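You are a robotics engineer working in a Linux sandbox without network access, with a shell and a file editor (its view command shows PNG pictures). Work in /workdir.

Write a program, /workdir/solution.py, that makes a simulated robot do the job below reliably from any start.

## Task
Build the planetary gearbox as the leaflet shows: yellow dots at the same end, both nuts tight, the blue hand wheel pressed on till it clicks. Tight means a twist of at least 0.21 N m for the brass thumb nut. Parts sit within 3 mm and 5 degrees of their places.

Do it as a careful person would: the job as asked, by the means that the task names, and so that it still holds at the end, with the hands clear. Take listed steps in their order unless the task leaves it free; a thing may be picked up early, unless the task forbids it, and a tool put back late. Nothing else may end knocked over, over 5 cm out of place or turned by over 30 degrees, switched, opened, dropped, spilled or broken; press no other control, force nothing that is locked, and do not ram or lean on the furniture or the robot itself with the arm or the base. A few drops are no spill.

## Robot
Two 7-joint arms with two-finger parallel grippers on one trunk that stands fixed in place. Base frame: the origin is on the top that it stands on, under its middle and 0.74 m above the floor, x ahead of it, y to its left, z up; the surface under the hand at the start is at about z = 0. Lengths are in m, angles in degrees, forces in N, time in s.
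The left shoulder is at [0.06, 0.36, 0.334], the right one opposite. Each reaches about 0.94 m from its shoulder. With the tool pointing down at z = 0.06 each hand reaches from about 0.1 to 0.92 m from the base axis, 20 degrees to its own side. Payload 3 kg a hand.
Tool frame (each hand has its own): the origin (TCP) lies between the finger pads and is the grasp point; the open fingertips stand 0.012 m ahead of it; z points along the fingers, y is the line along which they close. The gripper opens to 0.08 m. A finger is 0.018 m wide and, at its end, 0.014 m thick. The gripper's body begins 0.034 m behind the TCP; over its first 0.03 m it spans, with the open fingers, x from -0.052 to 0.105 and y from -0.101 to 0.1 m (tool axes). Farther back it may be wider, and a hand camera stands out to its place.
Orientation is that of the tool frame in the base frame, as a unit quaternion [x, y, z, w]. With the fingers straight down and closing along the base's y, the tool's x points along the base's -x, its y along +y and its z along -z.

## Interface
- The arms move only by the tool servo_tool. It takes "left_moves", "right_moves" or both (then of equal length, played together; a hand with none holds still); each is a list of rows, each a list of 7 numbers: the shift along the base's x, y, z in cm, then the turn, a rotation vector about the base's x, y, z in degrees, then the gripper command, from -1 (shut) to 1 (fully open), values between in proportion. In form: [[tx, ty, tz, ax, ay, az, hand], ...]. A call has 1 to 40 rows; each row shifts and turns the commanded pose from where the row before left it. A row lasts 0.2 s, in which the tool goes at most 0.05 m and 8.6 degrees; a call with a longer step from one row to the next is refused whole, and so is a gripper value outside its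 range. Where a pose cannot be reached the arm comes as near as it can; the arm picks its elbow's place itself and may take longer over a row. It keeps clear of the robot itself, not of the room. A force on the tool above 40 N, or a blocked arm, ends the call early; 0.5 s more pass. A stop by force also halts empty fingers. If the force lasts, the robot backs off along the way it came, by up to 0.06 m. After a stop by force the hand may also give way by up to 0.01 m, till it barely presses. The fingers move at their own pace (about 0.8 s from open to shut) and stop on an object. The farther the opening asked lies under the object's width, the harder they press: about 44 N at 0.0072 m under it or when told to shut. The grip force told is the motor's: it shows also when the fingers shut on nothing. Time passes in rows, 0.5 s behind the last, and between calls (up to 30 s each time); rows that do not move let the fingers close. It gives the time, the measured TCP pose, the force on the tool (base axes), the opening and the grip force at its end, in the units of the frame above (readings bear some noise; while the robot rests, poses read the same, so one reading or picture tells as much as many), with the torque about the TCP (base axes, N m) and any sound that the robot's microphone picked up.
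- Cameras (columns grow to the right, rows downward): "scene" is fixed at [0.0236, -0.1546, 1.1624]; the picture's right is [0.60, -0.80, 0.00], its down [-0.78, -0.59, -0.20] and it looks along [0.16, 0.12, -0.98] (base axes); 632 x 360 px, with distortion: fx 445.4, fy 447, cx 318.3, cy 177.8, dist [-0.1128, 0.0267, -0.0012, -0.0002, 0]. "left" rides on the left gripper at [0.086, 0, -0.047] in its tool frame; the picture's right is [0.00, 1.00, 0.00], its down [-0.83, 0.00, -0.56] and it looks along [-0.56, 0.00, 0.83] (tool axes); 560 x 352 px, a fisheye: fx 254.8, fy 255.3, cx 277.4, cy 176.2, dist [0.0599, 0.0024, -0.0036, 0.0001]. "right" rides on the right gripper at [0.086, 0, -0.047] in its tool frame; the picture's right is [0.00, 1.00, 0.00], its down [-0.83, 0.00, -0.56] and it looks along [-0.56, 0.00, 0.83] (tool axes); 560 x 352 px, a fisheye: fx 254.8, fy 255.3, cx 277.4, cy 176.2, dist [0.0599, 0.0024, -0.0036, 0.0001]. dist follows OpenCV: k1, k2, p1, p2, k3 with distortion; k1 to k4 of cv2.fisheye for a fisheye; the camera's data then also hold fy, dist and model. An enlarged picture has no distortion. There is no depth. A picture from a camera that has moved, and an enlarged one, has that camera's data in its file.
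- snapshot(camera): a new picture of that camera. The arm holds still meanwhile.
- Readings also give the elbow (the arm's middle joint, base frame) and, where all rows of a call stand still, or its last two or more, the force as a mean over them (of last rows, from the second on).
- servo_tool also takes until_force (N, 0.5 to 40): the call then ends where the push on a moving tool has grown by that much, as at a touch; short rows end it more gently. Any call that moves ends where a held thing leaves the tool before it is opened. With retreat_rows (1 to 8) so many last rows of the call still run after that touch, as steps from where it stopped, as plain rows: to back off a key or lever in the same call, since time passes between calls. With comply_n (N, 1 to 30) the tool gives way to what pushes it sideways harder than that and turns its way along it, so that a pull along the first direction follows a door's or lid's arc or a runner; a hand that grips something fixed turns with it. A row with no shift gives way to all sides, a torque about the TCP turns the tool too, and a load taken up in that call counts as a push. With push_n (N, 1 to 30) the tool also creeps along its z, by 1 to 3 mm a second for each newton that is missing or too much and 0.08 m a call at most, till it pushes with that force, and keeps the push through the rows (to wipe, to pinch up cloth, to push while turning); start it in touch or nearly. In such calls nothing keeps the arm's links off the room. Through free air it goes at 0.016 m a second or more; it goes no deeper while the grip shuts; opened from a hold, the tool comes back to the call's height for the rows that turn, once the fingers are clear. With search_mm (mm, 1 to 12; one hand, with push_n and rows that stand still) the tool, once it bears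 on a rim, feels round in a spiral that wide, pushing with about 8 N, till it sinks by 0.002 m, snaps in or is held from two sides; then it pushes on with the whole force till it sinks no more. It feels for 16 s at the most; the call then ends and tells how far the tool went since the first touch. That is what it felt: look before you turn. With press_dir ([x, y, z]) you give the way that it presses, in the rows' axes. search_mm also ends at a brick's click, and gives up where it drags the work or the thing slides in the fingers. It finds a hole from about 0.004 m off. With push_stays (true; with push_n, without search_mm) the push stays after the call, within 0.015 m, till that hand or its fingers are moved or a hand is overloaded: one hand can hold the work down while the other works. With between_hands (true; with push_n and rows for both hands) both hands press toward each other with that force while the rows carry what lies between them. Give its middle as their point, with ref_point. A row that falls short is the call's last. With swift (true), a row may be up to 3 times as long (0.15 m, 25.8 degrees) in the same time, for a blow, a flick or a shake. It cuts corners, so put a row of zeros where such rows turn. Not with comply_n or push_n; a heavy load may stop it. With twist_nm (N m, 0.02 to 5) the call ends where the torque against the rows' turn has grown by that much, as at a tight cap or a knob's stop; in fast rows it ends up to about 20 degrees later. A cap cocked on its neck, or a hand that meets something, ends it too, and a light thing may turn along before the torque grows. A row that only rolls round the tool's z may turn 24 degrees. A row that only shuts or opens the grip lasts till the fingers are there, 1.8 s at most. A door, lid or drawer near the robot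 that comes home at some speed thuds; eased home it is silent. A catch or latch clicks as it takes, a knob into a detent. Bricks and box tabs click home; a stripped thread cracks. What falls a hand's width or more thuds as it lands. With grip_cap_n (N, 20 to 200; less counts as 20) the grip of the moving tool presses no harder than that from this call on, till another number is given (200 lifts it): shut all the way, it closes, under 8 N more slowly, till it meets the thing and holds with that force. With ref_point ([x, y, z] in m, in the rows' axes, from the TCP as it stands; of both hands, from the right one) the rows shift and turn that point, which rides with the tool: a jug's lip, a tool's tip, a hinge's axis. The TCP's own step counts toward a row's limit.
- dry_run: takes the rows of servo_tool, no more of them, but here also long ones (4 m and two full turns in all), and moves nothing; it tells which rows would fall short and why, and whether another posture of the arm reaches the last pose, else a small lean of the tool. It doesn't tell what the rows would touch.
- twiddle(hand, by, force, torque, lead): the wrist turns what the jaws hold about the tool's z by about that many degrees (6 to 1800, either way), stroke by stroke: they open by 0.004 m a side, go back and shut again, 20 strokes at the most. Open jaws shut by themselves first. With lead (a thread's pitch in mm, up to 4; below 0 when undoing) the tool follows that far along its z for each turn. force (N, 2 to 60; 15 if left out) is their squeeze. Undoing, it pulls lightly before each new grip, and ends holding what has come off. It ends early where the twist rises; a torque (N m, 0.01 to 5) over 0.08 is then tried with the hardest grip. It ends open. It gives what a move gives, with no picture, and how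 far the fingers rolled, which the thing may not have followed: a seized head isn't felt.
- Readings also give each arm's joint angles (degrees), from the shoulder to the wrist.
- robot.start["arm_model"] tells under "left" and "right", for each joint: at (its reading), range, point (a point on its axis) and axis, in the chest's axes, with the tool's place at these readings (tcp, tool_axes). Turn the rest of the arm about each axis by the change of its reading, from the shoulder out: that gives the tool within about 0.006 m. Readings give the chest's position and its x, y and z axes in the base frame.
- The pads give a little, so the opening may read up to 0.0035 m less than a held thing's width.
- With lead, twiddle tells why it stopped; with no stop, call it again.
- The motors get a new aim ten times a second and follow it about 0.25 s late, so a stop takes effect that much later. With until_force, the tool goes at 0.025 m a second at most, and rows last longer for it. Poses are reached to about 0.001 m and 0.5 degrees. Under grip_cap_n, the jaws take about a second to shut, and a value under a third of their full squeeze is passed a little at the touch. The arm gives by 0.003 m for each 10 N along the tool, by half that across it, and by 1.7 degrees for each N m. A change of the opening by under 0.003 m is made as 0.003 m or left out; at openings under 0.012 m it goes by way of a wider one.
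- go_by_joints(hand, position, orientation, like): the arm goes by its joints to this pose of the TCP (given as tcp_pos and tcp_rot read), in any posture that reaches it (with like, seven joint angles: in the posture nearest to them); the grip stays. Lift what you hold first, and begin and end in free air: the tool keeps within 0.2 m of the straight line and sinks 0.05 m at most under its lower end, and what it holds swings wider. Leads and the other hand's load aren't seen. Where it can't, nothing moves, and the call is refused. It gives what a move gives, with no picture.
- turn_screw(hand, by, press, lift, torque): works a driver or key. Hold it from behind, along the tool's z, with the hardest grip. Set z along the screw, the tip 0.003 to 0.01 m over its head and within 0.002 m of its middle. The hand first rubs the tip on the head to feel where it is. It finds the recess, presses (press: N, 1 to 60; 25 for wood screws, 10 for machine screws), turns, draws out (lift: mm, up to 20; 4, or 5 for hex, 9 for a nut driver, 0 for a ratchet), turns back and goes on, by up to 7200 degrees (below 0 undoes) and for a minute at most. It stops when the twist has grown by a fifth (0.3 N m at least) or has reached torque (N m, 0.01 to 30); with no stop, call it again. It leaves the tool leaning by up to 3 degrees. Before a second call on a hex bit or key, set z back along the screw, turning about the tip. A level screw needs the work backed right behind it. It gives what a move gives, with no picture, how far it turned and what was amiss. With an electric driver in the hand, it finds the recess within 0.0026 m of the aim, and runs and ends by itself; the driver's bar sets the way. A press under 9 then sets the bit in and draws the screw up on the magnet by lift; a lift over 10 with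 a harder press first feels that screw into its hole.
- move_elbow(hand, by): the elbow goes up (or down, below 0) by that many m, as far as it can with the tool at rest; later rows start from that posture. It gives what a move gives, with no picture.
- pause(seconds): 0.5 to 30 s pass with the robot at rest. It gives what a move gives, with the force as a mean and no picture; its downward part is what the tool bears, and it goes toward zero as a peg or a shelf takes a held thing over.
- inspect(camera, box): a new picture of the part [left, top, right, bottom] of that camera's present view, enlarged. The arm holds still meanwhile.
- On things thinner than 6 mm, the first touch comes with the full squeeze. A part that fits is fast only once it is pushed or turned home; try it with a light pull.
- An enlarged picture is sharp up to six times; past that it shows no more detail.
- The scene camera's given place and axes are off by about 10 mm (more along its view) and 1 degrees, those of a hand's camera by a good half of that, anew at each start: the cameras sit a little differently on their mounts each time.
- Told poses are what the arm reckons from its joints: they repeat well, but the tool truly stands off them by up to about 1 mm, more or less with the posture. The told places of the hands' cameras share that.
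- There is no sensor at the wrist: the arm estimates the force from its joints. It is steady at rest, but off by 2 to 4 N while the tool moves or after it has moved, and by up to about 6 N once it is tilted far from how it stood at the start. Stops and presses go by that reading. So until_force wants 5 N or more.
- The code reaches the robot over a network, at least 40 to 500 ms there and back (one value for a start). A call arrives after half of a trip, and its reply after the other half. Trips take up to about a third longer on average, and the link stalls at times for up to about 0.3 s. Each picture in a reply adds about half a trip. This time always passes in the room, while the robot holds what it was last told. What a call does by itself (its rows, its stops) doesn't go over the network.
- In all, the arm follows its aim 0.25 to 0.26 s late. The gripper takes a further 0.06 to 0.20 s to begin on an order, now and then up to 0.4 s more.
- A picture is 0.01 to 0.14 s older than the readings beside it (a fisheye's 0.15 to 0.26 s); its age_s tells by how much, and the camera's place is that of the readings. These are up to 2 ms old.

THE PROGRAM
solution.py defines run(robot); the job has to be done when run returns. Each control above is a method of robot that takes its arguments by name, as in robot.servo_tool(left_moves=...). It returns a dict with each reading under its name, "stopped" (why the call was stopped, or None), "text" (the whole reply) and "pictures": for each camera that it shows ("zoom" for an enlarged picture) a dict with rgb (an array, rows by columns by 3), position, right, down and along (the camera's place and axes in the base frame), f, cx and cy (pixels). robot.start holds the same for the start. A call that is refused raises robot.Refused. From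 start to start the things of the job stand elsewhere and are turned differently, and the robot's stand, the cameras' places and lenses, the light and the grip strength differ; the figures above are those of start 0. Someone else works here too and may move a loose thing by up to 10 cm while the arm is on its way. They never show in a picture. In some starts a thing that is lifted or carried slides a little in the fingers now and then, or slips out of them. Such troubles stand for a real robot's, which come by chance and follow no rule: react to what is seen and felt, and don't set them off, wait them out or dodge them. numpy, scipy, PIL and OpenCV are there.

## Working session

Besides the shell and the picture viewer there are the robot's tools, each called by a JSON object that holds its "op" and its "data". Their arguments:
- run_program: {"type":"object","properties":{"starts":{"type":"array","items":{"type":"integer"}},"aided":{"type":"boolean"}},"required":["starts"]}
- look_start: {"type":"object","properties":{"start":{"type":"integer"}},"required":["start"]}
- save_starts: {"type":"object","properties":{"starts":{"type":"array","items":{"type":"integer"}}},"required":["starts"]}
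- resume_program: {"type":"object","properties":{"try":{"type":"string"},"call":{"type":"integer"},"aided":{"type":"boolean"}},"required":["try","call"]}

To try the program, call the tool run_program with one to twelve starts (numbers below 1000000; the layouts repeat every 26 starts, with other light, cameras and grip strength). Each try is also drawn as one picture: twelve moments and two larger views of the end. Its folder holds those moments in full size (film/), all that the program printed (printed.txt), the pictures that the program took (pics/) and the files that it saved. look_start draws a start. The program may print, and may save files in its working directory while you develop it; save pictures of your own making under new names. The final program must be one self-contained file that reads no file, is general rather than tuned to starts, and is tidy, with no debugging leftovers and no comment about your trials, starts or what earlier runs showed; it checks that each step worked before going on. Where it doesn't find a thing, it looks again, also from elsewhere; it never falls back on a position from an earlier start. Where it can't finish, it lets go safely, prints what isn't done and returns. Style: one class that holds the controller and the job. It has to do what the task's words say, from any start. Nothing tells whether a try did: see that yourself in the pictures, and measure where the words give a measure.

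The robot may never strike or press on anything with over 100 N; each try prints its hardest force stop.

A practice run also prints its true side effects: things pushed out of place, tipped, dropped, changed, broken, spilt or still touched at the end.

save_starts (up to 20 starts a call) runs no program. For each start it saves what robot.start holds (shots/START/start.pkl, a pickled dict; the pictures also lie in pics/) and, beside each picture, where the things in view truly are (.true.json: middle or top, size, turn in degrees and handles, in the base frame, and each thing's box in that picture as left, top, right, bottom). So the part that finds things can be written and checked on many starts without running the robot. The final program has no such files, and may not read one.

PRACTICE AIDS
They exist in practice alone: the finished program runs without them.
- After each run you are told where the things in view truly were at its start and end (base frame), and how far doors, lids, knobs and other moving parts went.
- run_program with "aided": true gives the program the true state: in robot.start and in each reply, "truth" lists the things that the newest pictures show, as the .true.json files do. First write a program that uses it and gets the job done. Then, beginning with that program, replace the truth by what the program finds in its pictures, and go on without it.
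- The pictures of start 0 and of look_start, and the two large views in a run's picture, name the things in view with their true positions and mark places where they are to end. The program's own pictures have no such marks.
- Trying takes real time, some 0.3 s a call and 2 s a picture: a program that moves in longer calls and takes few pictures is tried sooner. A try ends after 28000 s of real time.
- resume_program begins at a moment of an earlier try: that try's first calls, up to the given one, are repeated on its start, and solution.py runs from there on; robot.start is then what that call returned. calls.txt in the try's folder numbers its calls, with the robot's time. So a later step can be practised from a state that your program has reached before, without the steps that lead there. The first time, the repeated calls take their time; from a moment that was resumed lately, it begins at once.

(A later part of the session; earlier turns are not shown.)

{"op": "run_program", "data": {"starts": [1020,1021,1022,1023,1024,1025,1026,1027,1029,1043]}}

```text
start 1020: the program ran to its end; ended at 1074 s after 635 calls; force stops 0; side effects: none; picture: runs/070_start1020/film.png
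truly, at the start (base frame, m): gearbox base middle [0.27, 0.003, 0.049], turned -89.0 degrees; sun gear middle [0.226, 0.149, 0.01], turned 71.0 degrees; planet gear middle [0.167, 0.055, 0.01], turned -7.0 degrees; planet gear middle [0.208, 0.341, 0.01], turned -7.0 degrees; planet gear middle [0.278, 0.459, 0.01], turned -110.0 degrees; planet gear middle [0.301, 0.209, 0.01], turned 128.0 degrees; planet gear middle [0.217, 0.279, 0.01], turned -159.0 degrees; planet gear middle [0.365, 0.336, 0.01], turned -139.0 degrees; lower ring gear middle [0.469, 0.32, 0.032], turned -179.0 degrees; upper ring gear middle [0.384, -0.394, 0.027], turned 30.0 degrees; pin bridge middle [0.421, 0.142, 0.013], turned -99.0 degrees; bearing bridge middle [0.445, -0.129, 0.004], turned -91.0 degrees; spacer sleeve middle [0.33, -0.136, 0.013], turned 118.0 degrees; spacer sleeve middle [0.122, 0.053, 0.013], turned -15.0 degrees; spacer sleeve middle [0.149, -0.263, 0.013], turned 36.0 degrees; spacer sleeve middle [0.292, -0.118, 0.013], turned 92.0 degrees
truly, at the end (base frame, m): gearbox base middle [0.27, 0.003, 0.049], turned -89.0 degrees; planet gear middle [0.27, -0.024, 0.024], turned -89.0 degrees; planet gear middle [0.293, 0.016, 0.056], turned 29.0 degrees; planet gear middle [0.246, 0.016, 0.056], turned 125.0 degrees; planet gear middle [0.293, 0.016, 0.024], turned 151.0 degrees; planet gear middle [0.246, 0.016, 0.024], turned -66.0 degrees; planet gear middle [0.27, -0.024, 0.056], turned -140.0 degrees; lower ring gear middle [0.27, 0.003, 0.046], turned 125.0 degrees; upper ring gear middle [0.27, 0.003, 0.073], turned 39.0 degrees; pin bridge middle [0.27, -0.001, 0.052], turned -89.0 degrees; bearing bridge middle [0.27, -0.001, 0.076], turned -89.0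 degrees; spacer sleeve middle [0.27, -0.067, 0.059], turned -162.0 degrees; spacer sleeve middle [0.27, -0.067, 0.026], turned 87.0 degrees; ball bearing middle [0.27, 0.003, 0.08], turned 57.0 degrees; brass thumb nut middle [0.27, -0.067, 0.087], turned 101.0 degrees; brass thumb nut middle [0.269, 0.065, 0.087], turned 146.0 degrees
149 s: sun gear fitted.
179 s: planet gear fitted.
207 s: planet gear fitted.
237 s: planet gear fitted.
272 s: lower ring gear fitted.
302 s: spacer sleeve fitted.
339 s: spacer sleeve fitted.
416 s: pin bridge fitted.
452 s: planet gear fitted.
486 s: planet gear fitted.
525 s: planet gear fitted.
563 s: upper ring gear fitted.
599 s: spacer sleeve fitted.
636 s: spacer sleeve fitted.
678 s: bearing bridge fitted.
712 s: ball bearing fitted.
The nut took twists of 0.40 and 0.44 N m.
852 s: thumb nut fitted.
The nut took twists of 0.31 and 0.33 N m.
1040 s: thumb nut fitted.
1069 s: hand wheel fitted.
The gearbox is built: both nuts are tight and the hand wheel has clicked.

start 1021: the program ran to its end; ended at 1250 s after 752 calls; force stops 0; side effects: none; picture: runs/070_start1021/film.png
truly, at the start (base frame, m): gearbox base middle [0.184, 0.027, 0.049], turned 20.0 degrees; sun gear middle [0.211, 0.169, 0.01], turned 49.0 degrees; planet gear middle [0.047, 0.228, 0.01], turned 99.0 degrees; planet gear middle [0.157, 0.256, 0.01], turned 23.0 degrees; planet gear middle [0.28, 0.444, 0.01], turned 132.0 degrees; planet gear middle [0.356, 0.256, 0.01], turned -164.0 degrees; planet gear middle [0.245, 0.257, 0.01], turned -175.0 degrees; planet gear middle [0.364, 0.341, 0.01], turned -167.0 degrees; lower ring gear middle [0.495, 0.286, 0.032], turned 110.0 degrees; upper ring gear middle [0.435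, -0.337, 0.027], turned -46.0 degrees; pin bridge middle [0.387, 0.08, 0.013], turned 175.0 degrees; bearing bridge middle [0.449, -0.158, 0.004], turned -118.0 degrees; spacer sleeve middle [0.081, -0.088, 0.013], turned -162.0 degrees; spacer sleeve middle [0.207, -0.29, 0.013], turned 55.0 degrees; spacer sleeve middle [0.302, -0.308, 0.013], turned 56.0 degrees; spacer sleeve middle [0.08, -0.179, 0.013], turned -4.0 degrees
truly, at the end (base frame, m): gearbox base middle [0.184, 0.027, 0.049], turned 21.0 degrees; sun gear middle [0.184, 0.027, 0.024], turned 90.0 degrees; planet gear middle [0.179, 0.0, 0.056], turned -123.0 degrees; planet gear middle [0.163, 0.044, 0.056], turned 46.0 degrees; planet gear middle [0.209, 0.037, 0.056], turned 47.0 degrees; planet gear middle [0.163, 0.043, 0.024], turned -154.0 degrees; planet gear middle [0.209, 0.037, 0.024], turned -154.0 degrees; planet gear middle [0.18, 0.0, 0.024], turned -177.0 degrees; lower ring gear middle [0.184, 0.027, 0.046], turned -41.0 degrees; upper ring gear middle [0.184, 0.028, 0.073], turned 38.0 degrees; pin bridge middle [0.188, 0.028, 0.052], turned 21.0 degrees; bearing bridge middle [0.188, 0.029, 0.076], turned 21.0 degrees; spacer sleeve middle [0.126, 0.005, 0.026], turned -123.0 degrees; spacer sleeve middle [0.25, 0.052, 0.059], turned 67.0 degrees; spacer sleeve middle [0.25, 0.051, 0.026], turned 37.0 degrees; spacer sleeve middle [0.126, 0.005, 0.059], turned -42.0 degrees
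153 s: sun gear fitted.
192 s: planet gear fitted.
234 s: planet gear fitted.
269 s: planet gear fitted.
392 s: lower ring gear fitted.
429 s: spacer sleeve fitted.
468 s: spacer sleeve fitted.
520 s: pin bridge fitted.
578 s: planet gear fitted.
611 s: planet gear fitted.
658 s: planet gear fitted.
724 s: upper ring gear fitted.
769 s: spacer sleeve fitted.
816 s: spacer sleeve fitted.
858 s: bearing bridge fitted.
893 s: ball bearing fitted.
The nut took twists of 0.41 and 0.40 N m.
1049 s: thumb nut fitted.
The nut took twists of 0.27 and 0.30 N m.
1213 s: thumb nut fitted.
1245 s: hand wheel fitted.
The gearbox is built: both nuts are tight and the hand wheel has clicked.

start 1022: the program ran to its end; ended at 1242 s after 735 calls; force stops 0; side effects: none; picture: runs/070_start1022/film.png
truly, at the start (base frame, m): gearbox base middle [0.317, -0.301, 0.049], turned -86.0 degrees; sun gear middle [0.163, -0.177, 0.01], turned 70.0 degrees; planet gear middle [0.102, -0.172, 0.01], turned 120.0 degrees; planet gear middle [0.069, -0.115, 0.01], turned 169.0 degrees; planet gear middle [0.183, -0.04, 0.01], turned -20.0 degrees; planet gear middle [0.331, -0.066, 0.01], turned -94.0 degrees; planet gear middle [0.315, 0.012, 0.01], turned -1.0 degrees; planet gear middle [0.196, 0.098, 0.01], turned -28.0 degrees; lower ring gear middle [0.42, 0.011, 0.032], turned -5.0 degrees; upper ring gear middle [0.441, -0.582, 0.027], turned 112.0 degrees; pin bridge middle [0.443, -0.222, 0.013], turned -88.0 degrees; bearing bridge middle [0.44, -0.415, 0.004], turned -78.0 degrees; spacer sleeve middle [0.282, -0.135, 0.013], turned 9.0 degrees; spacer sleeve middle [0.178, -0.328, 0.013], turned -95.0 degrees; spacer sleeve middle [0.069,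 -0.576, 0.013], turned 79.0 degrees; spacer sleeve middle [0.259, -0.584, 0.013], turned 136.0 degrees
truly, at the end (base frame, m): gearbox base middle [0.317, -0.301, 0.049], turned -86.0 degrees; sun gear middle [0.317, -0.301, 0.024], turned 68.0 degrees; planet gear middle [0.339, -0.286, 0.056], turned 129.0 degrees; planet gear middle [0.319, -0.328, 0.056], turned -62.0 degrees; planet gear middle [0.339, -0.286, 0.024], turned 128.0 degrees; planet gear middle [0.319, -0.328, 0.024], turned -158.0 degrees; planet gear middle [0.293, -0.29, 0.024], turned 10.0 degrees; planet gear middle [0.293, -0.289, 0.056], turned 10.0 degrees; lower ring gear middle [0.317, -0.301, 0.046], turned -25.0 degrees; upper ring gear middle [0.317, -0.301, 0.073], turned 145.0 degrees; pin bridge middle [0.317, -0.305, 0.052], turned -86.0 degrees; bearing bridge middle [0.317, -0.305, 0.076], turned -86.0 degrees; spacer sleeve middle [0.322, -0.371, 0.026], turned -36.0 degrees; spacer sleeve middle [0.313, -0.239, 0.026], turned -75.0 degrees; spacer sleeve middle [0.322, -0.371, 0.059], turned 110.0 degrees; ball bearing middle [0.318, -0.301, 0.08], turned 20.0 degrees
181 s: sun gear fitted.
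217 s: planet gear fitted.
248 s: planet gear fitted.
277 s: planet gear fitted.
307 s: lower ring gear fitted.
340 s: spacer sleeve fitted.
371 s: spacer sleeve fitted.
429 s: pin bridge fitted.
472 s: planet gear fitted.
516 s: planet gear fitted.
547 s: planet gear fitted.
655 s: upper ring gear fitted.
698 s: spacer sleeve fitted.
731 s: spacer sleeve fitted.
778 s: bearing bridge fitted.
850 s: ball bearing fitted.
The nut took twists of 0.32 and 0.30 N m.
999 s: thumb nut fitted.
The nut took twists of 0.28 and 0.23 N m.
1163 s: thumb nut fitted.
The hand wheel slipped out of the fingers.
1236 s: hand wheel fitted.
The gearbox is built: both nuts are tight and the hand wheel has clicked.

start 1023: the program ran to its end; ended at 1097 s after 657 calls; force stops 0; side effects: none; picture: runs/070_start1023/film.png
truly, at the start (base frame, m): gearbox base middle [0.205, 0.038, 0.049], turned -168.0 degrees; sun gear middle [0.117, 0.147, 0.01], turned 61.0 degrees; planet gear middle [0.224, 0.223, 0.01], turned 125.0 degrees; planet gear middle [0.158, 0.257, 0.01], turned 138.0 degrees; planet gear middle [0.262, 0.423, 0.01], turned 9.0 degrees; planet gear middle [0.45, 0.226, 0.01], turned 167.0 degrees; planet gear middle [0.313, 0.249, 0.01], turned -141.0 degrees; planet gear middle [0.356, 0.37, 0.01], turned -53.0 degrees; lower ring gear middle [0.47, 0.37, 0.032], turned 53.0 degrees; upper ring gear middle [0.512, -0.299, 0.027], turned 5.0 degrees; pin bridge middle [0.435, 0.091, 0.013], turned -89.0 degrees; bearing bridge middle [0.406, -0.095, 0.004], turned 88.0 degrees; spacer sleeve middle [0.274, -0.099, 0.013], turned -130.0 degrees; spacer sleeve middle [0.227, -0.154, 0.013], turned -110.0 degrees; spacer sleeve middle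 [0.209, -0.086, 0.013], turned -73.0 degrees; spacer sleeve middle [0.321, -0.066, 0.013], turned -81.0 degrees
truly, at the end (base frame, m): gearbox base middle [0.206, 0.037, 0.049], turned -168.0 degrees; planet gear middle [0.179, 0.032, 0.024], turned -177.0 degrees; planet gear middle [0.214, 0.062, 0.056], turned -92.0 degrees; planet gear middle [0.224, 0.017, 0.056], turned -91.0 degrees; planet gear middle [0.213, 0.063, 0.024], turned -177.0 degrees; planet gear middle [0.224, 0.018, 0.024], turned -105.0 degrees; planet gear middle [0.18, 0.032, 0.056], turned -44.0 degrees; lower ring gear middle [0.206, 0.037, 0.046], turned -25.0 degrees; upper ring gear middle [0.206, 0.038, 0.073], turned 65.0 degrees; pin bridge middle [0.202, 0.036, 0.052], turned -168.0 degrees; bearing bridge middle [0.202, 0.036, 0.076], turned -168.0 degrees; spacer sleeve middle [0.266, 0.05, 0.026], turned -118.0 degrees; spacer sleeve middle [0.266, 0.05, 0.059], turned -67.0 degrees; spacer sleeve middle [0.137, 0.023, 0.026], turned -138.0 degrees; ball bearing middle [0.206, 0.037, 0.08], turned 11.0 degrees; brass thumb nut middle [0.137, 0.023, 0.087], turned -60.0 degrees
158 s: sun gear fitted.
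218 s: planet gear fitted.
248 s: planet gear fitted.
278 s: planet gear fitted.
330 s: lower ring gear fitted.
380 s: spacer sleeve fitted.
422 s: spacer sleeve fitted.
465 s: pin bridge fitted.
508 s: planet gear fitted.
554 s: planet gear fitted.
594 s: planet gear fitted.
624 s: upper ring gear fitted.
670 s: spacer sleeve fitted.
704 s: spacer sleeve fitted.
744 s: bearing bridge fitted.
776 s: ball bearing fitted.
The nut took twists of 0.33 and 0.39 N m.
921 s: thumb nut fitted.
The nut took twists of 0.40 and 0.33 N m.
1061 s: thumb nut fitted.
1092 s: hand wheel fitted.
The gearbox is built: both nuts are tight and the hand wheel has clicked.

start 1024: the program ran to its end; ended at 1142 s after 670 calls; force stops 0; side effects: none; picture: runs/070_start1024/film.png
truly, at the start (base frame, m): gearbox base middle [0.304, -0.011, 0.049], turned 108.0 degrees; sun gear middle [0.257, 0.148, 0.01], turned 30.0 degrees; planet gear middle [0.17, 0.231, 0.01], turned 105.0 degrees; planet gear middle [0.25, 0.209, 0.01], turned -93.0 degrees; planet gear middle [0.239, 0.349, 0.01], turned -175.0 degrees; planet gear middle [0.375, 0.282, 0.01], turned 176.0 degrees; planet gear middle [0.321, 0.231, 0.01], turned -178.0 degrees; planet gear middle [0.177, 0.325, 0.01], turned -7.0 degrees; lower ring gear middle [0.473, 0.337, 0.032], turned -179.0 degrees; upper ring gear middle [0.424, -0.33, 0.027], turned 60.0 degrees; pin bridge middle [0.443, 0.094, 0.013], turned -97.0 degrees; bearing bridge middle [0.445, -0.109, 0.004], turned -83.0 degrees; spacer sleeve middle [0.172, 0.122, 0.013], turned -145.0 degrees; spacer sleeve middle [0.24, -0.366, 0.013], turned -86.0 degrees; spacer sleeve middle [0.093, -0.167, 0.013], turned -143.0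 degrees; spacer sleeve middle [0.373, -0.147, 0.013], turned 112.0 degrees
truly, at the end (base frame, m): gearbox base middle [0.304, -0.01, 0.049], turned 108.0 degrees; sun gear middle [0.304, -0.01, 0.024], turned 113.0 degrees; planet gear middle [0.296, 0.015, 0.056], turned -147.0 degrees; planet gear middle [0.296, 0.015, 0.024], turned -114.0 degrees; planet gear middle [0.286, -0.03, 0.056], turned -75.0 degrees; planet gear middle [0.33, -0.016, 0.024], turned 149.0 degrees; planet gear middle [0.286, -0.03, 0.024], turned 126.0 degrees; planet gear middle [0.33, -0.016, 0.056], turned -27.0 degrees; lower ring gear middle [0.304, -0.01, 0.046], turned 97.0 degrees; upper ring gear middle [0.304, -0.01, 0.073], turned 111.0 degrees; pin bridge middle [0.302, -0.007, 0.052], turned 108.0 degrees; bearing bridge middle [0.303, -0.007, 0.076], turned 108.0 degrees; spacer sleeve middle [0.323, -0.069, 0.026], turned 173.0 degrees; spacer sleeve middle [0.323, -0.069, 0.059], turned -18.0 degrees; spacer sleeve middle [0.282, 0.057, 0.026], turned 142.0 degrees; ball bearing middle [0.304, -0.01, 0.08], turned -161.0 degrees
153 s: sun gear fitted.
180 s: planet gear fitted.
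208 s: planet gear fitted.
236 s: planet gear fitted.
273 s: lower ring gear fitted.
308 s: spacer sleeve fitted.
343 s: spacer sleeve fitted.
387 s: pin bridge fitted.
488 s: planet gear fitted.
525 s: planet gear fitted.
586 s: planet gear fitted.
617 s: upper ring gear fitted.
The spacer sleeve slipped out of the fingers.
702 s: spacer sleeve fitted.
738 s: spacer sleeve fitted.
779 s: bearing bridge fitted.
817 s: ball bearing fitted.
The nut took twists of 0.38 and 0.39 N m.
960 s: thumb nut fitted.
The nut took twists of 0.57 and 0.32 N m.
1108 s: thumb nut fitted.
1138 s: hand wheel fitted.
The gearbox is built: both nuts are tight and the hand wheel has clicked.

start 1025: the program ran to its end; ended at 1545 s after 771 calls; force stops 0; side effects: none; picture: runs/070_start1025/film.png
truly, at the start (base frame, m): gearbox base middle [0.308, -0.195, 0.049], turned -85.0 degrees; sun gear middle [0.327, 0.026, 0.01], turned -147.0 degrees; planet gear middle [0.186, -0.039, 0.01], turned 103.0 degrees; planet gear middle [0.136, 0.024, 0.01], turned 42.0 degrees; planet gear middle [0.163, 0.118, 0.01], turned 111.0 degrees; planet gear middle [0.232, 0.037, 0.01], turned -100.0 degrees; planet gear middle [0.301, 0.139, 0.01], turned -138.0 degrees; planet gear middle [0.209, 0.223, 0.01], turned -108.0 degrees; lower ring gear middle [0.436, 0.108, 0.032], turned 115.0 degrees; upper ring gear middle [0.458, -0.538, 0.027], turned -31.0 degrees; pin bridge middle [0.441, -0.095, 0.013], turned -88.0 degrees; bearing bridge middle [0.429, -0.331, 0.004], turned -101.0 degrees; spacer sleeve middle [0.258, -0.614, 0.013], turned 104.0 degrees; spacer sleeve middle [0.204, -0.166, 0.013], turned 144.0 degrees; spacer sleeve middle [0.268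, -0.332, 0.013], turned -63.0 degrees; spacer sleeve middle [0.207, -0.219, 0.013], turned 12.0 degrees
truly, at the end (base frame, m): gearbox base middle [0.307, -0.195, 0.049], turned -85.0 degrees; sun gear middle [0.307, -0.195, 0.024], turned -145.0 degrees; planet gear middle [0.283, -0.183, 0.024], turned 9.0 degrees; planet gear middle [0.329, -0.179, 0.056], turned 50.0 degrees; planet gear middle [0.309, -0.221, 0.056], turned -166.0 degrees; planet gear middle [0.282, -0.184, 0.056], turned -93.0 degrees; lower ring gear middle [0.307, -0.195, 0.046], turned 77.0 degrees; upper ring gear middle [0.306, -0.195, 0.073], turned 32.0 degrees; pin bridge middle [0.307, -0.198, 0.052], turned -85.0 degrees; bearing bridge middle [0.307, -0.199, 0.076], turned -85.0 degrees; spacer sleeve middle [0.301, -0.133, 0.059], turned 159.0 degrees; spacer sleeve middle [0.301, -0.133, 0.026], turned 159.0 degrees; spacer sleeve middle [0.313, -0.265, 0.059], turned -18.0 degrees; ball bearing middle [0.307, -0.195, 0.08], turned -56.0 degrees; brass thumb nut middle [0.313, -0.264, 0.087], turned 61.0 degrees; brass thumb nut middle [0.301, -0.133, 0.087], turned 84.0 degrees
223 s: sun gear fitted.
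261 s: planet gear fitted.
309 s: planet gear fitted.
355 s: planet gear fitted.
394 s: lower ring gear fitted.
431 s: spacer sleeve fitted.
468 s: spacer sleeve fitted.
567 s: pin bridge fitted.
608 s: planet gear fitted.
647 s: planet gear fitted.
690 s: planet gear fitted.
728 s: upper ring gear fitted.
773 s: spacer sleeve fitted.
819 s: spacer sleeve fitted.
1013 s: bearing bridge fitted.
1055 s: ball bearing fitted.
The nut took twists of 0.49 and 0.37 N m.
1216 s: thumb nut fitted.
The nut took twists of 0.34 and 0.30 N m.
1502 s: thumb nut fitted.
1540 s: hand wheel fitted.
The gearbox is built: both nuts are tight and the hand wheel has clicked.

start 1026: the program ran to its end; ended at 1277 s after 649 calls; force stops 0; side effects: none; picture: runs/070_start1026/film.png
truly, at the start (base frame, m): gearbox base middle [0.306, -0.214, 0.049], turned -87.0 degrees; sun gear middle [0.151, -0.057, 0.01], turned -151.0 degrees; planet gear middle [0.095, 0.039, 0.01], turned 130.0 degrees; planet gear middle [0.194, 0.104, 0.01], turned 150.0 degrees; planet gear middle [0.127, 0.237, 0.01], turned -9.0 degrees; planet gear middle [0.174, 0.011, 0.01], turned -56.0 degrees; planet gear middle [0.255, 0.06, 0.01], turned -153.0 degrees; planet gear middle [0.332, 0.101, 0.01], turned -99.0 degrees; lower ring gear middle [0.447, 0.078, 0.032], turned -59.0 degrees; upper ring gear middle [0.46, -0.584, 0.027], turned -30.0 degrees; pin bridge middle [0.463, -0.094, 0.013], turned 103.0 degrees; bearing bridge middle [0.447, -0.311, 0.004], turned -89.0 degrees; spacer sleeve middle [0.402, -0.202, 0.013], turned -17.0 degrees; spacer sleeve middle [0.524, -0.464, 0.013], turned 172.0 degrees; spacer sleeve middle [0.167, -0.205, 0.013], turned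 -44.0 degrees; ball bearing middle [0.251, -0.366, 0.006], turned -8.0 degrees
truly, at the end (base frame, m): gearbox base middle [0.305, -0.213, 0.049], turned -87.0 degrees; planet gear middle [0.281, -0.201, 0.056], turned 86.0 degrees; planet gear middle [0.307, -0.24, 0.056], turned 156.0 degrees; planet gear middle [0.328, -0.199, 0.056], turned 84.0 degrees; planet gear middle [0.327, -0.198, 0.024], turned -31.0 degrees; planet gear middle [0.281, -0.201, 0.024], turned -78.0 degrees; lower ring gear middle [0.305, -0.214, 0.046], turned -92.0 degrees; upper ring gear middle [0.306, -0.214, 0.073], turned -8.0 degrees; pin bridge middle [0.306, -0.217, 0.052], turned -87.0 degrees; bearing bridge middle [0.305, -0.217, 0.076], turned -87.0 degrees; spacer sleeve middle [0.308, -0.284, 0.026], turned -22.0 degrees; spacer sleeve middle [0.302, -0.151, 0.059], turned -5.0 degrees; spacer sleeve middle [0.308, -0.283, 0.059], turned 114.0 degrees; ball bearing middle [0.305, -0.213, 0.08], turned 37.0 degrees; brass thumb nut middle [0.309, -0.283, 0.087], turned -21.0 degrees; brass thumb nut middle [0.302, -0.151, 0.087], turned -37.0 degrees
180 s: sun gear fitted.
219 s: planet gear fitted.
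259 s: planet gear fitted.
301 s: planet gear fitted.
337 s: lower ring gear fitted.
374 s: spacer sleeve fitted.
410 s: spacer sleeve fitted.
458 s: pin bridge fitted.
499 s: planet gear fitted.
547 s: planet gear fitted.
592 s: planet gear fitted.
631 s: upper ring gear fitted.
696 s: spacer sleeve fitted.
741 s: spacer sleeve fitted.
788 s: bearing bridge fitted.
827 s: ball bearing fitted.
The nut took twists of 0.27 and 0.33 N m.
1013 s: thumb nut fitted.
The nut took twists of 0.31 and 0.29 N m.
1238 s: thumb nut fitted.
1272 s: hand wheel fitted.
The gearbox is built: both nuts are tight and the hand wheel has clicked.

start 1027: the program ran to its end; ended at 1096 s after 650 calls; force stops 0; side effects: none; picture: runs/070_start1027/film.png
truly, at the start (base frame, m): gearbox base middle [0.279, -0.118, 0.049], turned -69.0 degrees; sun gear middle [0.258, 0.1, 0.01], turned 85.0 degrees; planet gear middle [0.298, 0.173, 0.01], turned 53.0 degrees; planet gear middle [0.122, 0.179, 0.01], turned 118.0 degrees; planet gear middle [0.241, 0.306, 0.01], turned -69.0 degrees; planet gear middle [0.368, 0.078, 0.01], turned 110.0 degrees; planet gear middle [0.424, 0.289, 0.01], turned -148.0 degrees; planet gear middle [0.34, 0.244, 0.01], turned -32.0 degrees; lower ring gear middle [0.485, 0.191, 0.032], turned 92.0 degrees; upper ring gear middle [0.414, -0.404, 0.027], turned 45.0 degrees; pin bridge middle [0.466, -0.004, 0.013], turned 80.0 degrees; bearing bridge middle [0.426, -0.203, 0.004], turned -81.0 degrees; spacer sleeve middle [0.494, -0.225, 0.013], turned -65.0 degrees; spacer sleeve middle [0.076, -0.202, 0.013], turned 169.0 degrees; spacer sleeve middle [0.229, -0.315, 0.013], turned 51.0 degrees; spacer sleeve middle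 [0.284, -0.313, 0.013], turned 66.0 degrees
truly, at the end (base frame, m): gearbox base middle [0.277, -0.121, 0.049], turned -67.0 degrees; sun gear middle [0.277, -0.122, 0.024], turned 72.0 degrees; planet gear middle [0.251, -0.118, 0.024], turned 62.0 degrees; planet gear middle [0.288, -0.146, 0.056], turned -134.0 degrees; planet gear middle [0.251, -0.118, 0.056], turned -110.0 degrees; planet gear middle [0.288, -0.146, 0.024], turned 39.0 degrees; planet gear middle [0.293, -0.1, 0.024], turned -57.0 degrees; planet gear middle [0.294, -0.1, 0.056], turned -39.0 degrees; lower ring gear middle [0.278, -0.121, 0.046], turned 48.0 degrees; upper ring gear middle [0.277, -0.121, 0.073], turned 123.0 degrees; pin bridge middle [0.279, -0.125, 0.052], turned -67.0 degrees; bearing bridge middle [0.279, -0.125, 0.076], turned -67.0 degrees; spacer sleeve middle [0.253, -0.065, 0.026], turned -84.0 degrees; spacer sleeve middle [0.304, -0.186, 0.059], turned 123.0 degrees; spacer sleeve middle [0.304, -0.186, 0.026], turned 77.0 degrees; ball bearing middle [0.278, -0.122, 0.08], turned -30.0 degrees
171 s: sun gear fitted.
228 s: planet gear fitted.
268 s: planet gear fitted.
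302 s: planet gear fitted.
332 s: lower ring gear fitted.
362 s: spacer sleeve fitted.
394 s: spacer sleeve fitted.
432 s: pin bridge fitted.
476 s: planet gear fitted.
520 s: planet gear fitted.
559 s: planet gear fitted.
602 s: upper ring gear fitted.
639 s: spacer sleeve fitted.
674 s: spacer sleeve fitted.
708 s: bearing bridge fitted.
738 s: ball bearing fitted.
The nut took twists of 0.40 and 0.24 N m.
901 s: thumb nut fitted.
The nut took twists of 0.33 and 0.35 N m.
1064 s: thumb nut fitted.
1091 s: hand wheel fitted.
The gearbox is built: both nuts are tight and the hand wheel has clicked.

start 1029: the program ran to its end; ended at 1439 s after 728 calls; force stops 0; side effects: none; picture: runs/070_start1029/film.png
truly, at the start (base frame, m): gearbox base middle [0.278, -0.155, 0.049], turned 0.0 degrees; sun gear middle [0.175, 0.034, 0.01], turned 81.0 degrees; planet gear middle [0.119, -0.041, 0.01], turned 155.0 degrees; planet gear middle [0.216, 0.134, 0.01], turned 134.0 degrees; planet gear middle [0.194, 0.234, 0.01], turned -41.0 degrees; planet gear middle [0.232, 0.034, 0.01], turned 156.0 degrees; planet gear middle [0.295, 0.055, 0.01], turned 67.0 degrees; planet gear middle [0.364, 0.24, 0.01], turned 116.0 degrees; lower ring gear middle [0.412, 0.068, 0.032], turned -139.0 degrees; upper ring gear middle [0.455, -0.566, 0.027], turned 111.0 degrees; pin bridge middle [0.435, -0.104, 0.013], turned -87.0 degrees; bearing bridge middle [0.43, -0.36, 0.004], turned -86.0 degrees; spacer sleeve middle [0.32, -0.395, 0.013], turned -10.0 degrees; spacer sleeve middle [0.156, -0.3, 0.013], turned -14.0 degrees; ball bearing middle [0.259, -0.307, 0.006], turned -117.0 degrees; brass thumb nut middle [0.34, -0.345, 0.008],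 turned -44.0 degrees
truly, at the end (base frame, m): gearbox base middle [0.278, -0.154, 0.049], turned 0.0 degrees; planet gear middle [0.305, -0.154, 0.056], turned -179.0 degrees; planet gear middle [0.264, -0.131, 0.056], turned 111.0 degrees; planet gear middle [0.305, -0.154, 0.024], turned -178.0 degrees; planet gear middle [0.264, -0.131, 0.024], turned 111.0 degrees; planet gear middle [0.264, -0.177, 0.056], turned 85.0 degrees; lower ring gear middle [0.277, -0.155, 0.046], turned -166.0 degrees; upper ring gear middle [0.277, -0.154, 0.073], turned 168.0 degrees; pin bridge middle [0.282, -0.154, 0.052], turned 0.0 degrees; bearing bridge middle [0.282, -0.155, 0.076], turned 0.0 degrees; spacer sleeve middle [0.215, -0.154, 0.026], turned 60.0 degrees; spacer sleeve middle [0.347, -0.154, 0.059], turned 59.0 degrees; spacer sleeve middle [0.348, -0.154, 0.026], turned 176.0 degrees; spacer sleeve middle [0.216, -0.154, 0.059], turned -174.0 degrees; ball bearing middle [0.278, -0.154, 0.08], turned -119.0 degrees; brass thumb nut middle [0.348, -0.154, 0.087], turned -79.0 degrees
220 s: sun gear fitted.
261 s: planet gear fitted.
302 s: planet gear fitted.
341 s: planet gear fitted.
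376 s: lower ring gear fitted.
413 s: spacer sleeve fitted.
459 s: spacer sleeve fitted.
561 s: pin bridge fitted.
604 s: planet gear fitted.
690 s: planet gear fitted.
737 s: planet gear fitted.
781 s: upper ring gear fitted.
863 s: spacer sleeve fitted.
932 s: spacer sleeve fitted.
972 s: bearing bridge fitted.
1007 s: ball bearing fitted.
The nut took twists of 0.42 and 0.28 N m.
1177 s: thumb nut fitted.
The nut took twists of 0.28 and 0.23 N m.
1402 s: thumb nut fitted.
1434 s: hand wheel fitted.
The gearbox is built: both nuts are tight and the hand wheel has clicked.

start 1043: the program ran to its end; ended at 1550 s after 830 calls; force stops 0; side effects: none; picture: runs/070_start1043/film.png
truly, at the start (base frame, m): gearbox base middle [0.114, -0.16, 0.049], turned -100.0 degrees; sun gear middle [0.178, 0.083, 0.01], turned -27.0 degrees; planet gear middle [0.282, 0.182, 0.01], turned 104.0 degrees; planet gear middle [0.08, 0.108, 0.01], turned 31.0 degrees; planet gear middle [0.349, 0.356, 0.01], turned -1.0 degrees; planet gear middle [0.341, 0.06, 0.01], turned 40.0 degrees; planet gear middle [0.251, 0.126, 0.01], turned -163.0 degrees; planet gear middle [0.198, 0.285, 0.01], turned 178.0 degrees; lower ring gear middle [0.444, 0.214, 0.032], turned -179.0 degrees; upper ring gear middle [0.551, -0.392, 0.027], turned -139.0 degrees; pin bridge middle [0.441, -0.07, 0.013], turned -101.0 degrees; bearing bridge middle [0.318, -0.087, 0.004], turned 89.0 degrees; spacer sleeve middle [0.251, -0.204, 0.013], turned 11.0 degrees; spacer sleeve middle [0.193, -0.354, 0.013], turned -81.0 degrees; spacer sleeve middle [0.233, -0.032, 0.013], turned 76.0 degrees; spacer sleeve middle [0.349, -0.332, 0.013], turned -151.0 degrees
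truly, at the end (base frame, m): gearbox base middle [0.112, -0.165, 0.049], turned -100.0 degrees; sun gear middle [0.113, -0.165, 0.024], turned 78.0 degrees; planet gear middle [0.092, -0.147, 0.024], turned 68.0 degrees; planet gear middle [0.138, -0.156, 0.056], turned 111.0 degrees; planet gear middle [0.108, -0.191, 0.056], turned -9.0 degrees; planet gear middle [0.108, -0.191, 0.024], turned 116.0 degrees; planet gear middle [0.138, -0.156, 0.024], turned -124.0 degrees; planet gear middle [0.092, -0.147, 0.056], turned -153.0 degrees; lower ring gear middle [0.113, -0.164, 0.046], turned 114.0 degrees; upper ring gear middle [0.113, -0.164, 0.073], turned -25.0 degrees; pin bridge middle [0.112, -0.169, 0.052], turned -101.0 degrees; bearing bridge middle [0.112, -0.168, 0.076], turned -101.0 degrees; spacer sleeve middle [0.099, -0.233, 0.026], turned -12.0 degrees; spacer sleeve middle [0.124, -0.104, 0.026], turned 17.0 degrees; spacer sleeve middle [0.099, -0.233, 0.059], turned 147.0 degrees; ball bearing middle [0.113, -0.165, 0.08], turned 9.0 degrees
165 s: sun gear fitted.
213 s: planet gear fitted.
251 s: planet gear fitted.
357 s: planet gear fitted.
390 s: lower ring gear fitted.
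447 s: spacer sleeve fitted.
481 s: spacer sleeve fitted.
533 s: pin bridge fitted.
570 s: planet gear fitted.
613 s: planet gear fitted.
694 s: planet gear fitted.
740 s: upper ring gear fitted.
794 s: spacer sleeve fitted.
832 s: spacer sleeve fitted.
870 s: bearing bridge fitted.
902 s: ball bearing fitted.
The nut took twists of 0.46 and 0.51 N m.
1371 s: thumb nut fitted.
The nut took twists of 0.24 and 0.46 N m.
1516 s: thumb nut fitted.
1545 s: hand wheel fitted.
The gearbox is built: both nuts are tight and the hand wheel has clicked.
```

```bash
cd /workdir; ls runs/070_start1043 runs/070_start1043/film; python3 - <<'E'
import glob,cv2,numpy as np
ims=[]
for d in sorted(glob.glob('/workdir/runs/070_*')):
    f=sorted(glob.glob(d+'/pics/*_zoom.png'))[-1]
    im=cv2.imread(f).astype(float); im=np.clip(im*min(2.5,200/np.percentile(im,97)),0,255).astype(np.uint8)
    im=cv2.resize(im,(380,380)); cv2.putText(im,d[-4:],(4,24),0,.8,(255,255,0),2); ims.append(im)
cv2.imwrite('/tmp/m.png',np.vstack([np.hstack(ims[:5]),np.hstack(ims[5:])]))
E
```

```text
runs/070_start1043:
calls.txt
film
film.png
pics
printed.txt
solution.py

runs/070_start1043/film:
00_0s.png
01_41s.png
02_81s.png
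03_150s.png
04_226s.png
05_350s.png
06_554s.png
07_766s.png
08_994s.png
09_1164s.png
10_1363s.png
11_1550s.png
```

View /tmp/m.png

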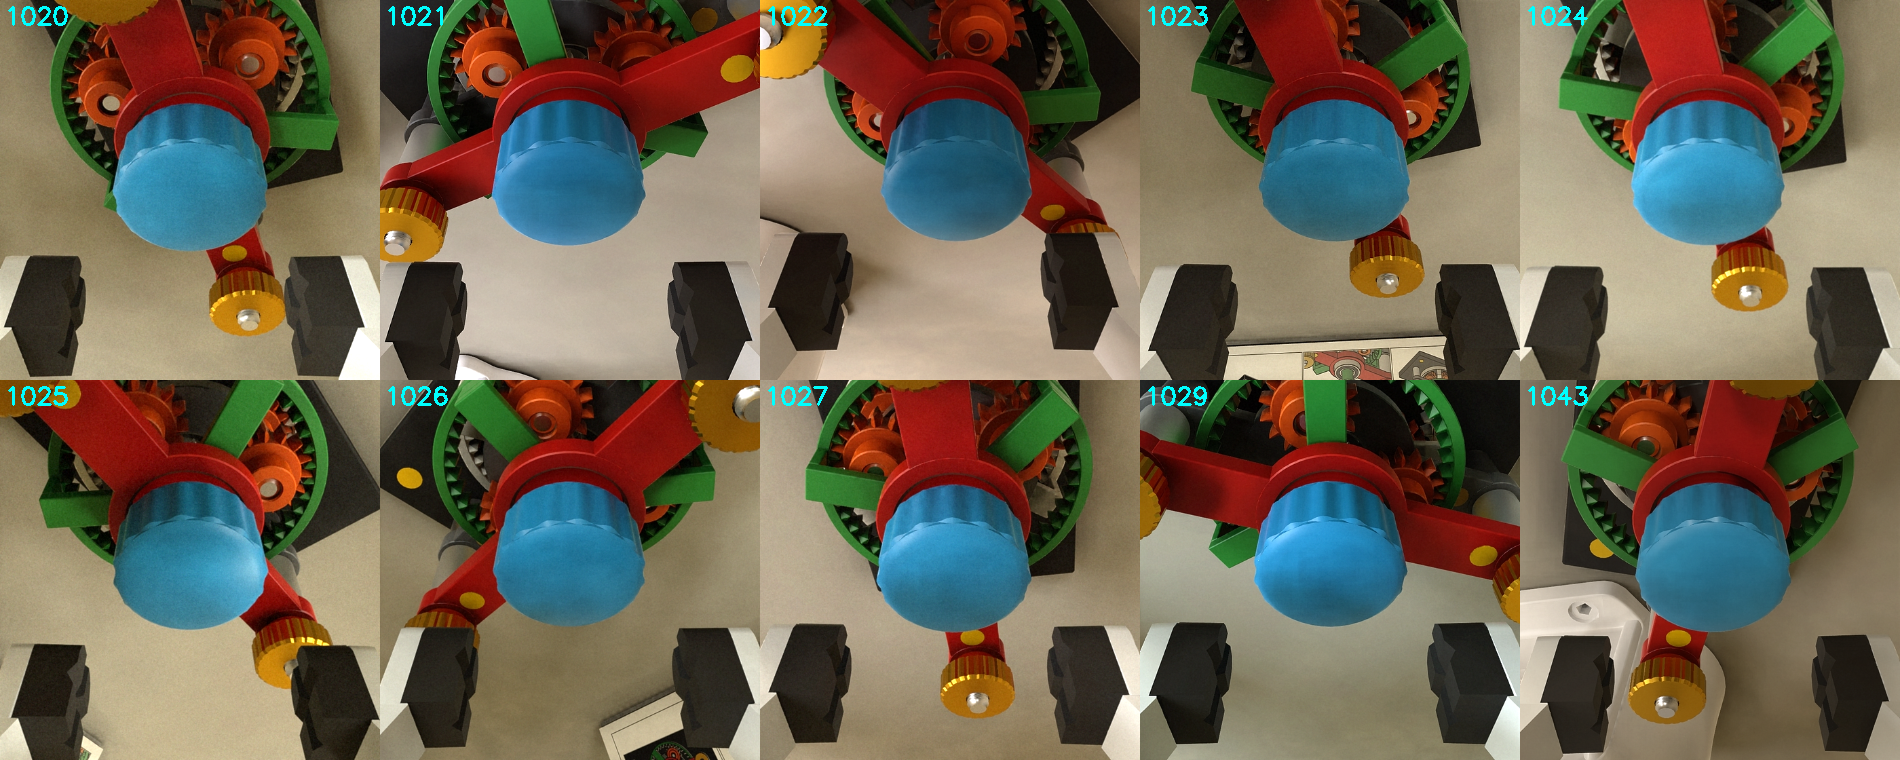

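View /workdir/runs/070_start1043/film.png

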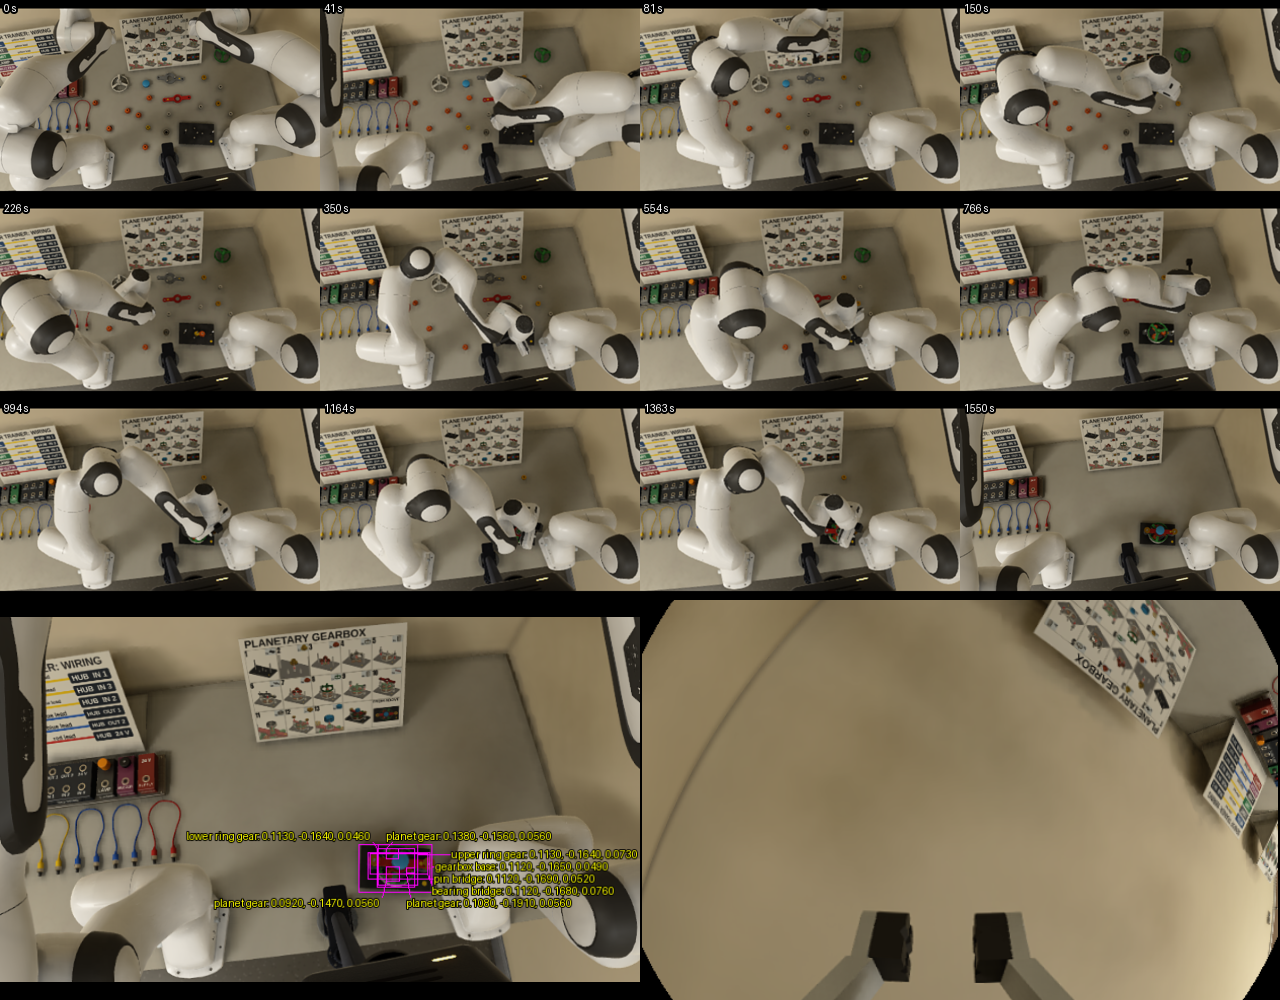

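```bash
cd /workdir && cmp solution.py dev/release_070.py && echo same && python3 -c "import ast;ast.parse(open('solution.py').read());print('parses')" && wc solution.py && python3 dev/lint.py solution.py; grep -nE "open\(|truth|pickle|imwrite|\.save\(|np\.load" solution.py | head
```

```text
same
parses
  2060  13272 112642 solution.py
never called run
never called __init__
unused go_by_route {None}
unknown self attrs set()
unused global run
```

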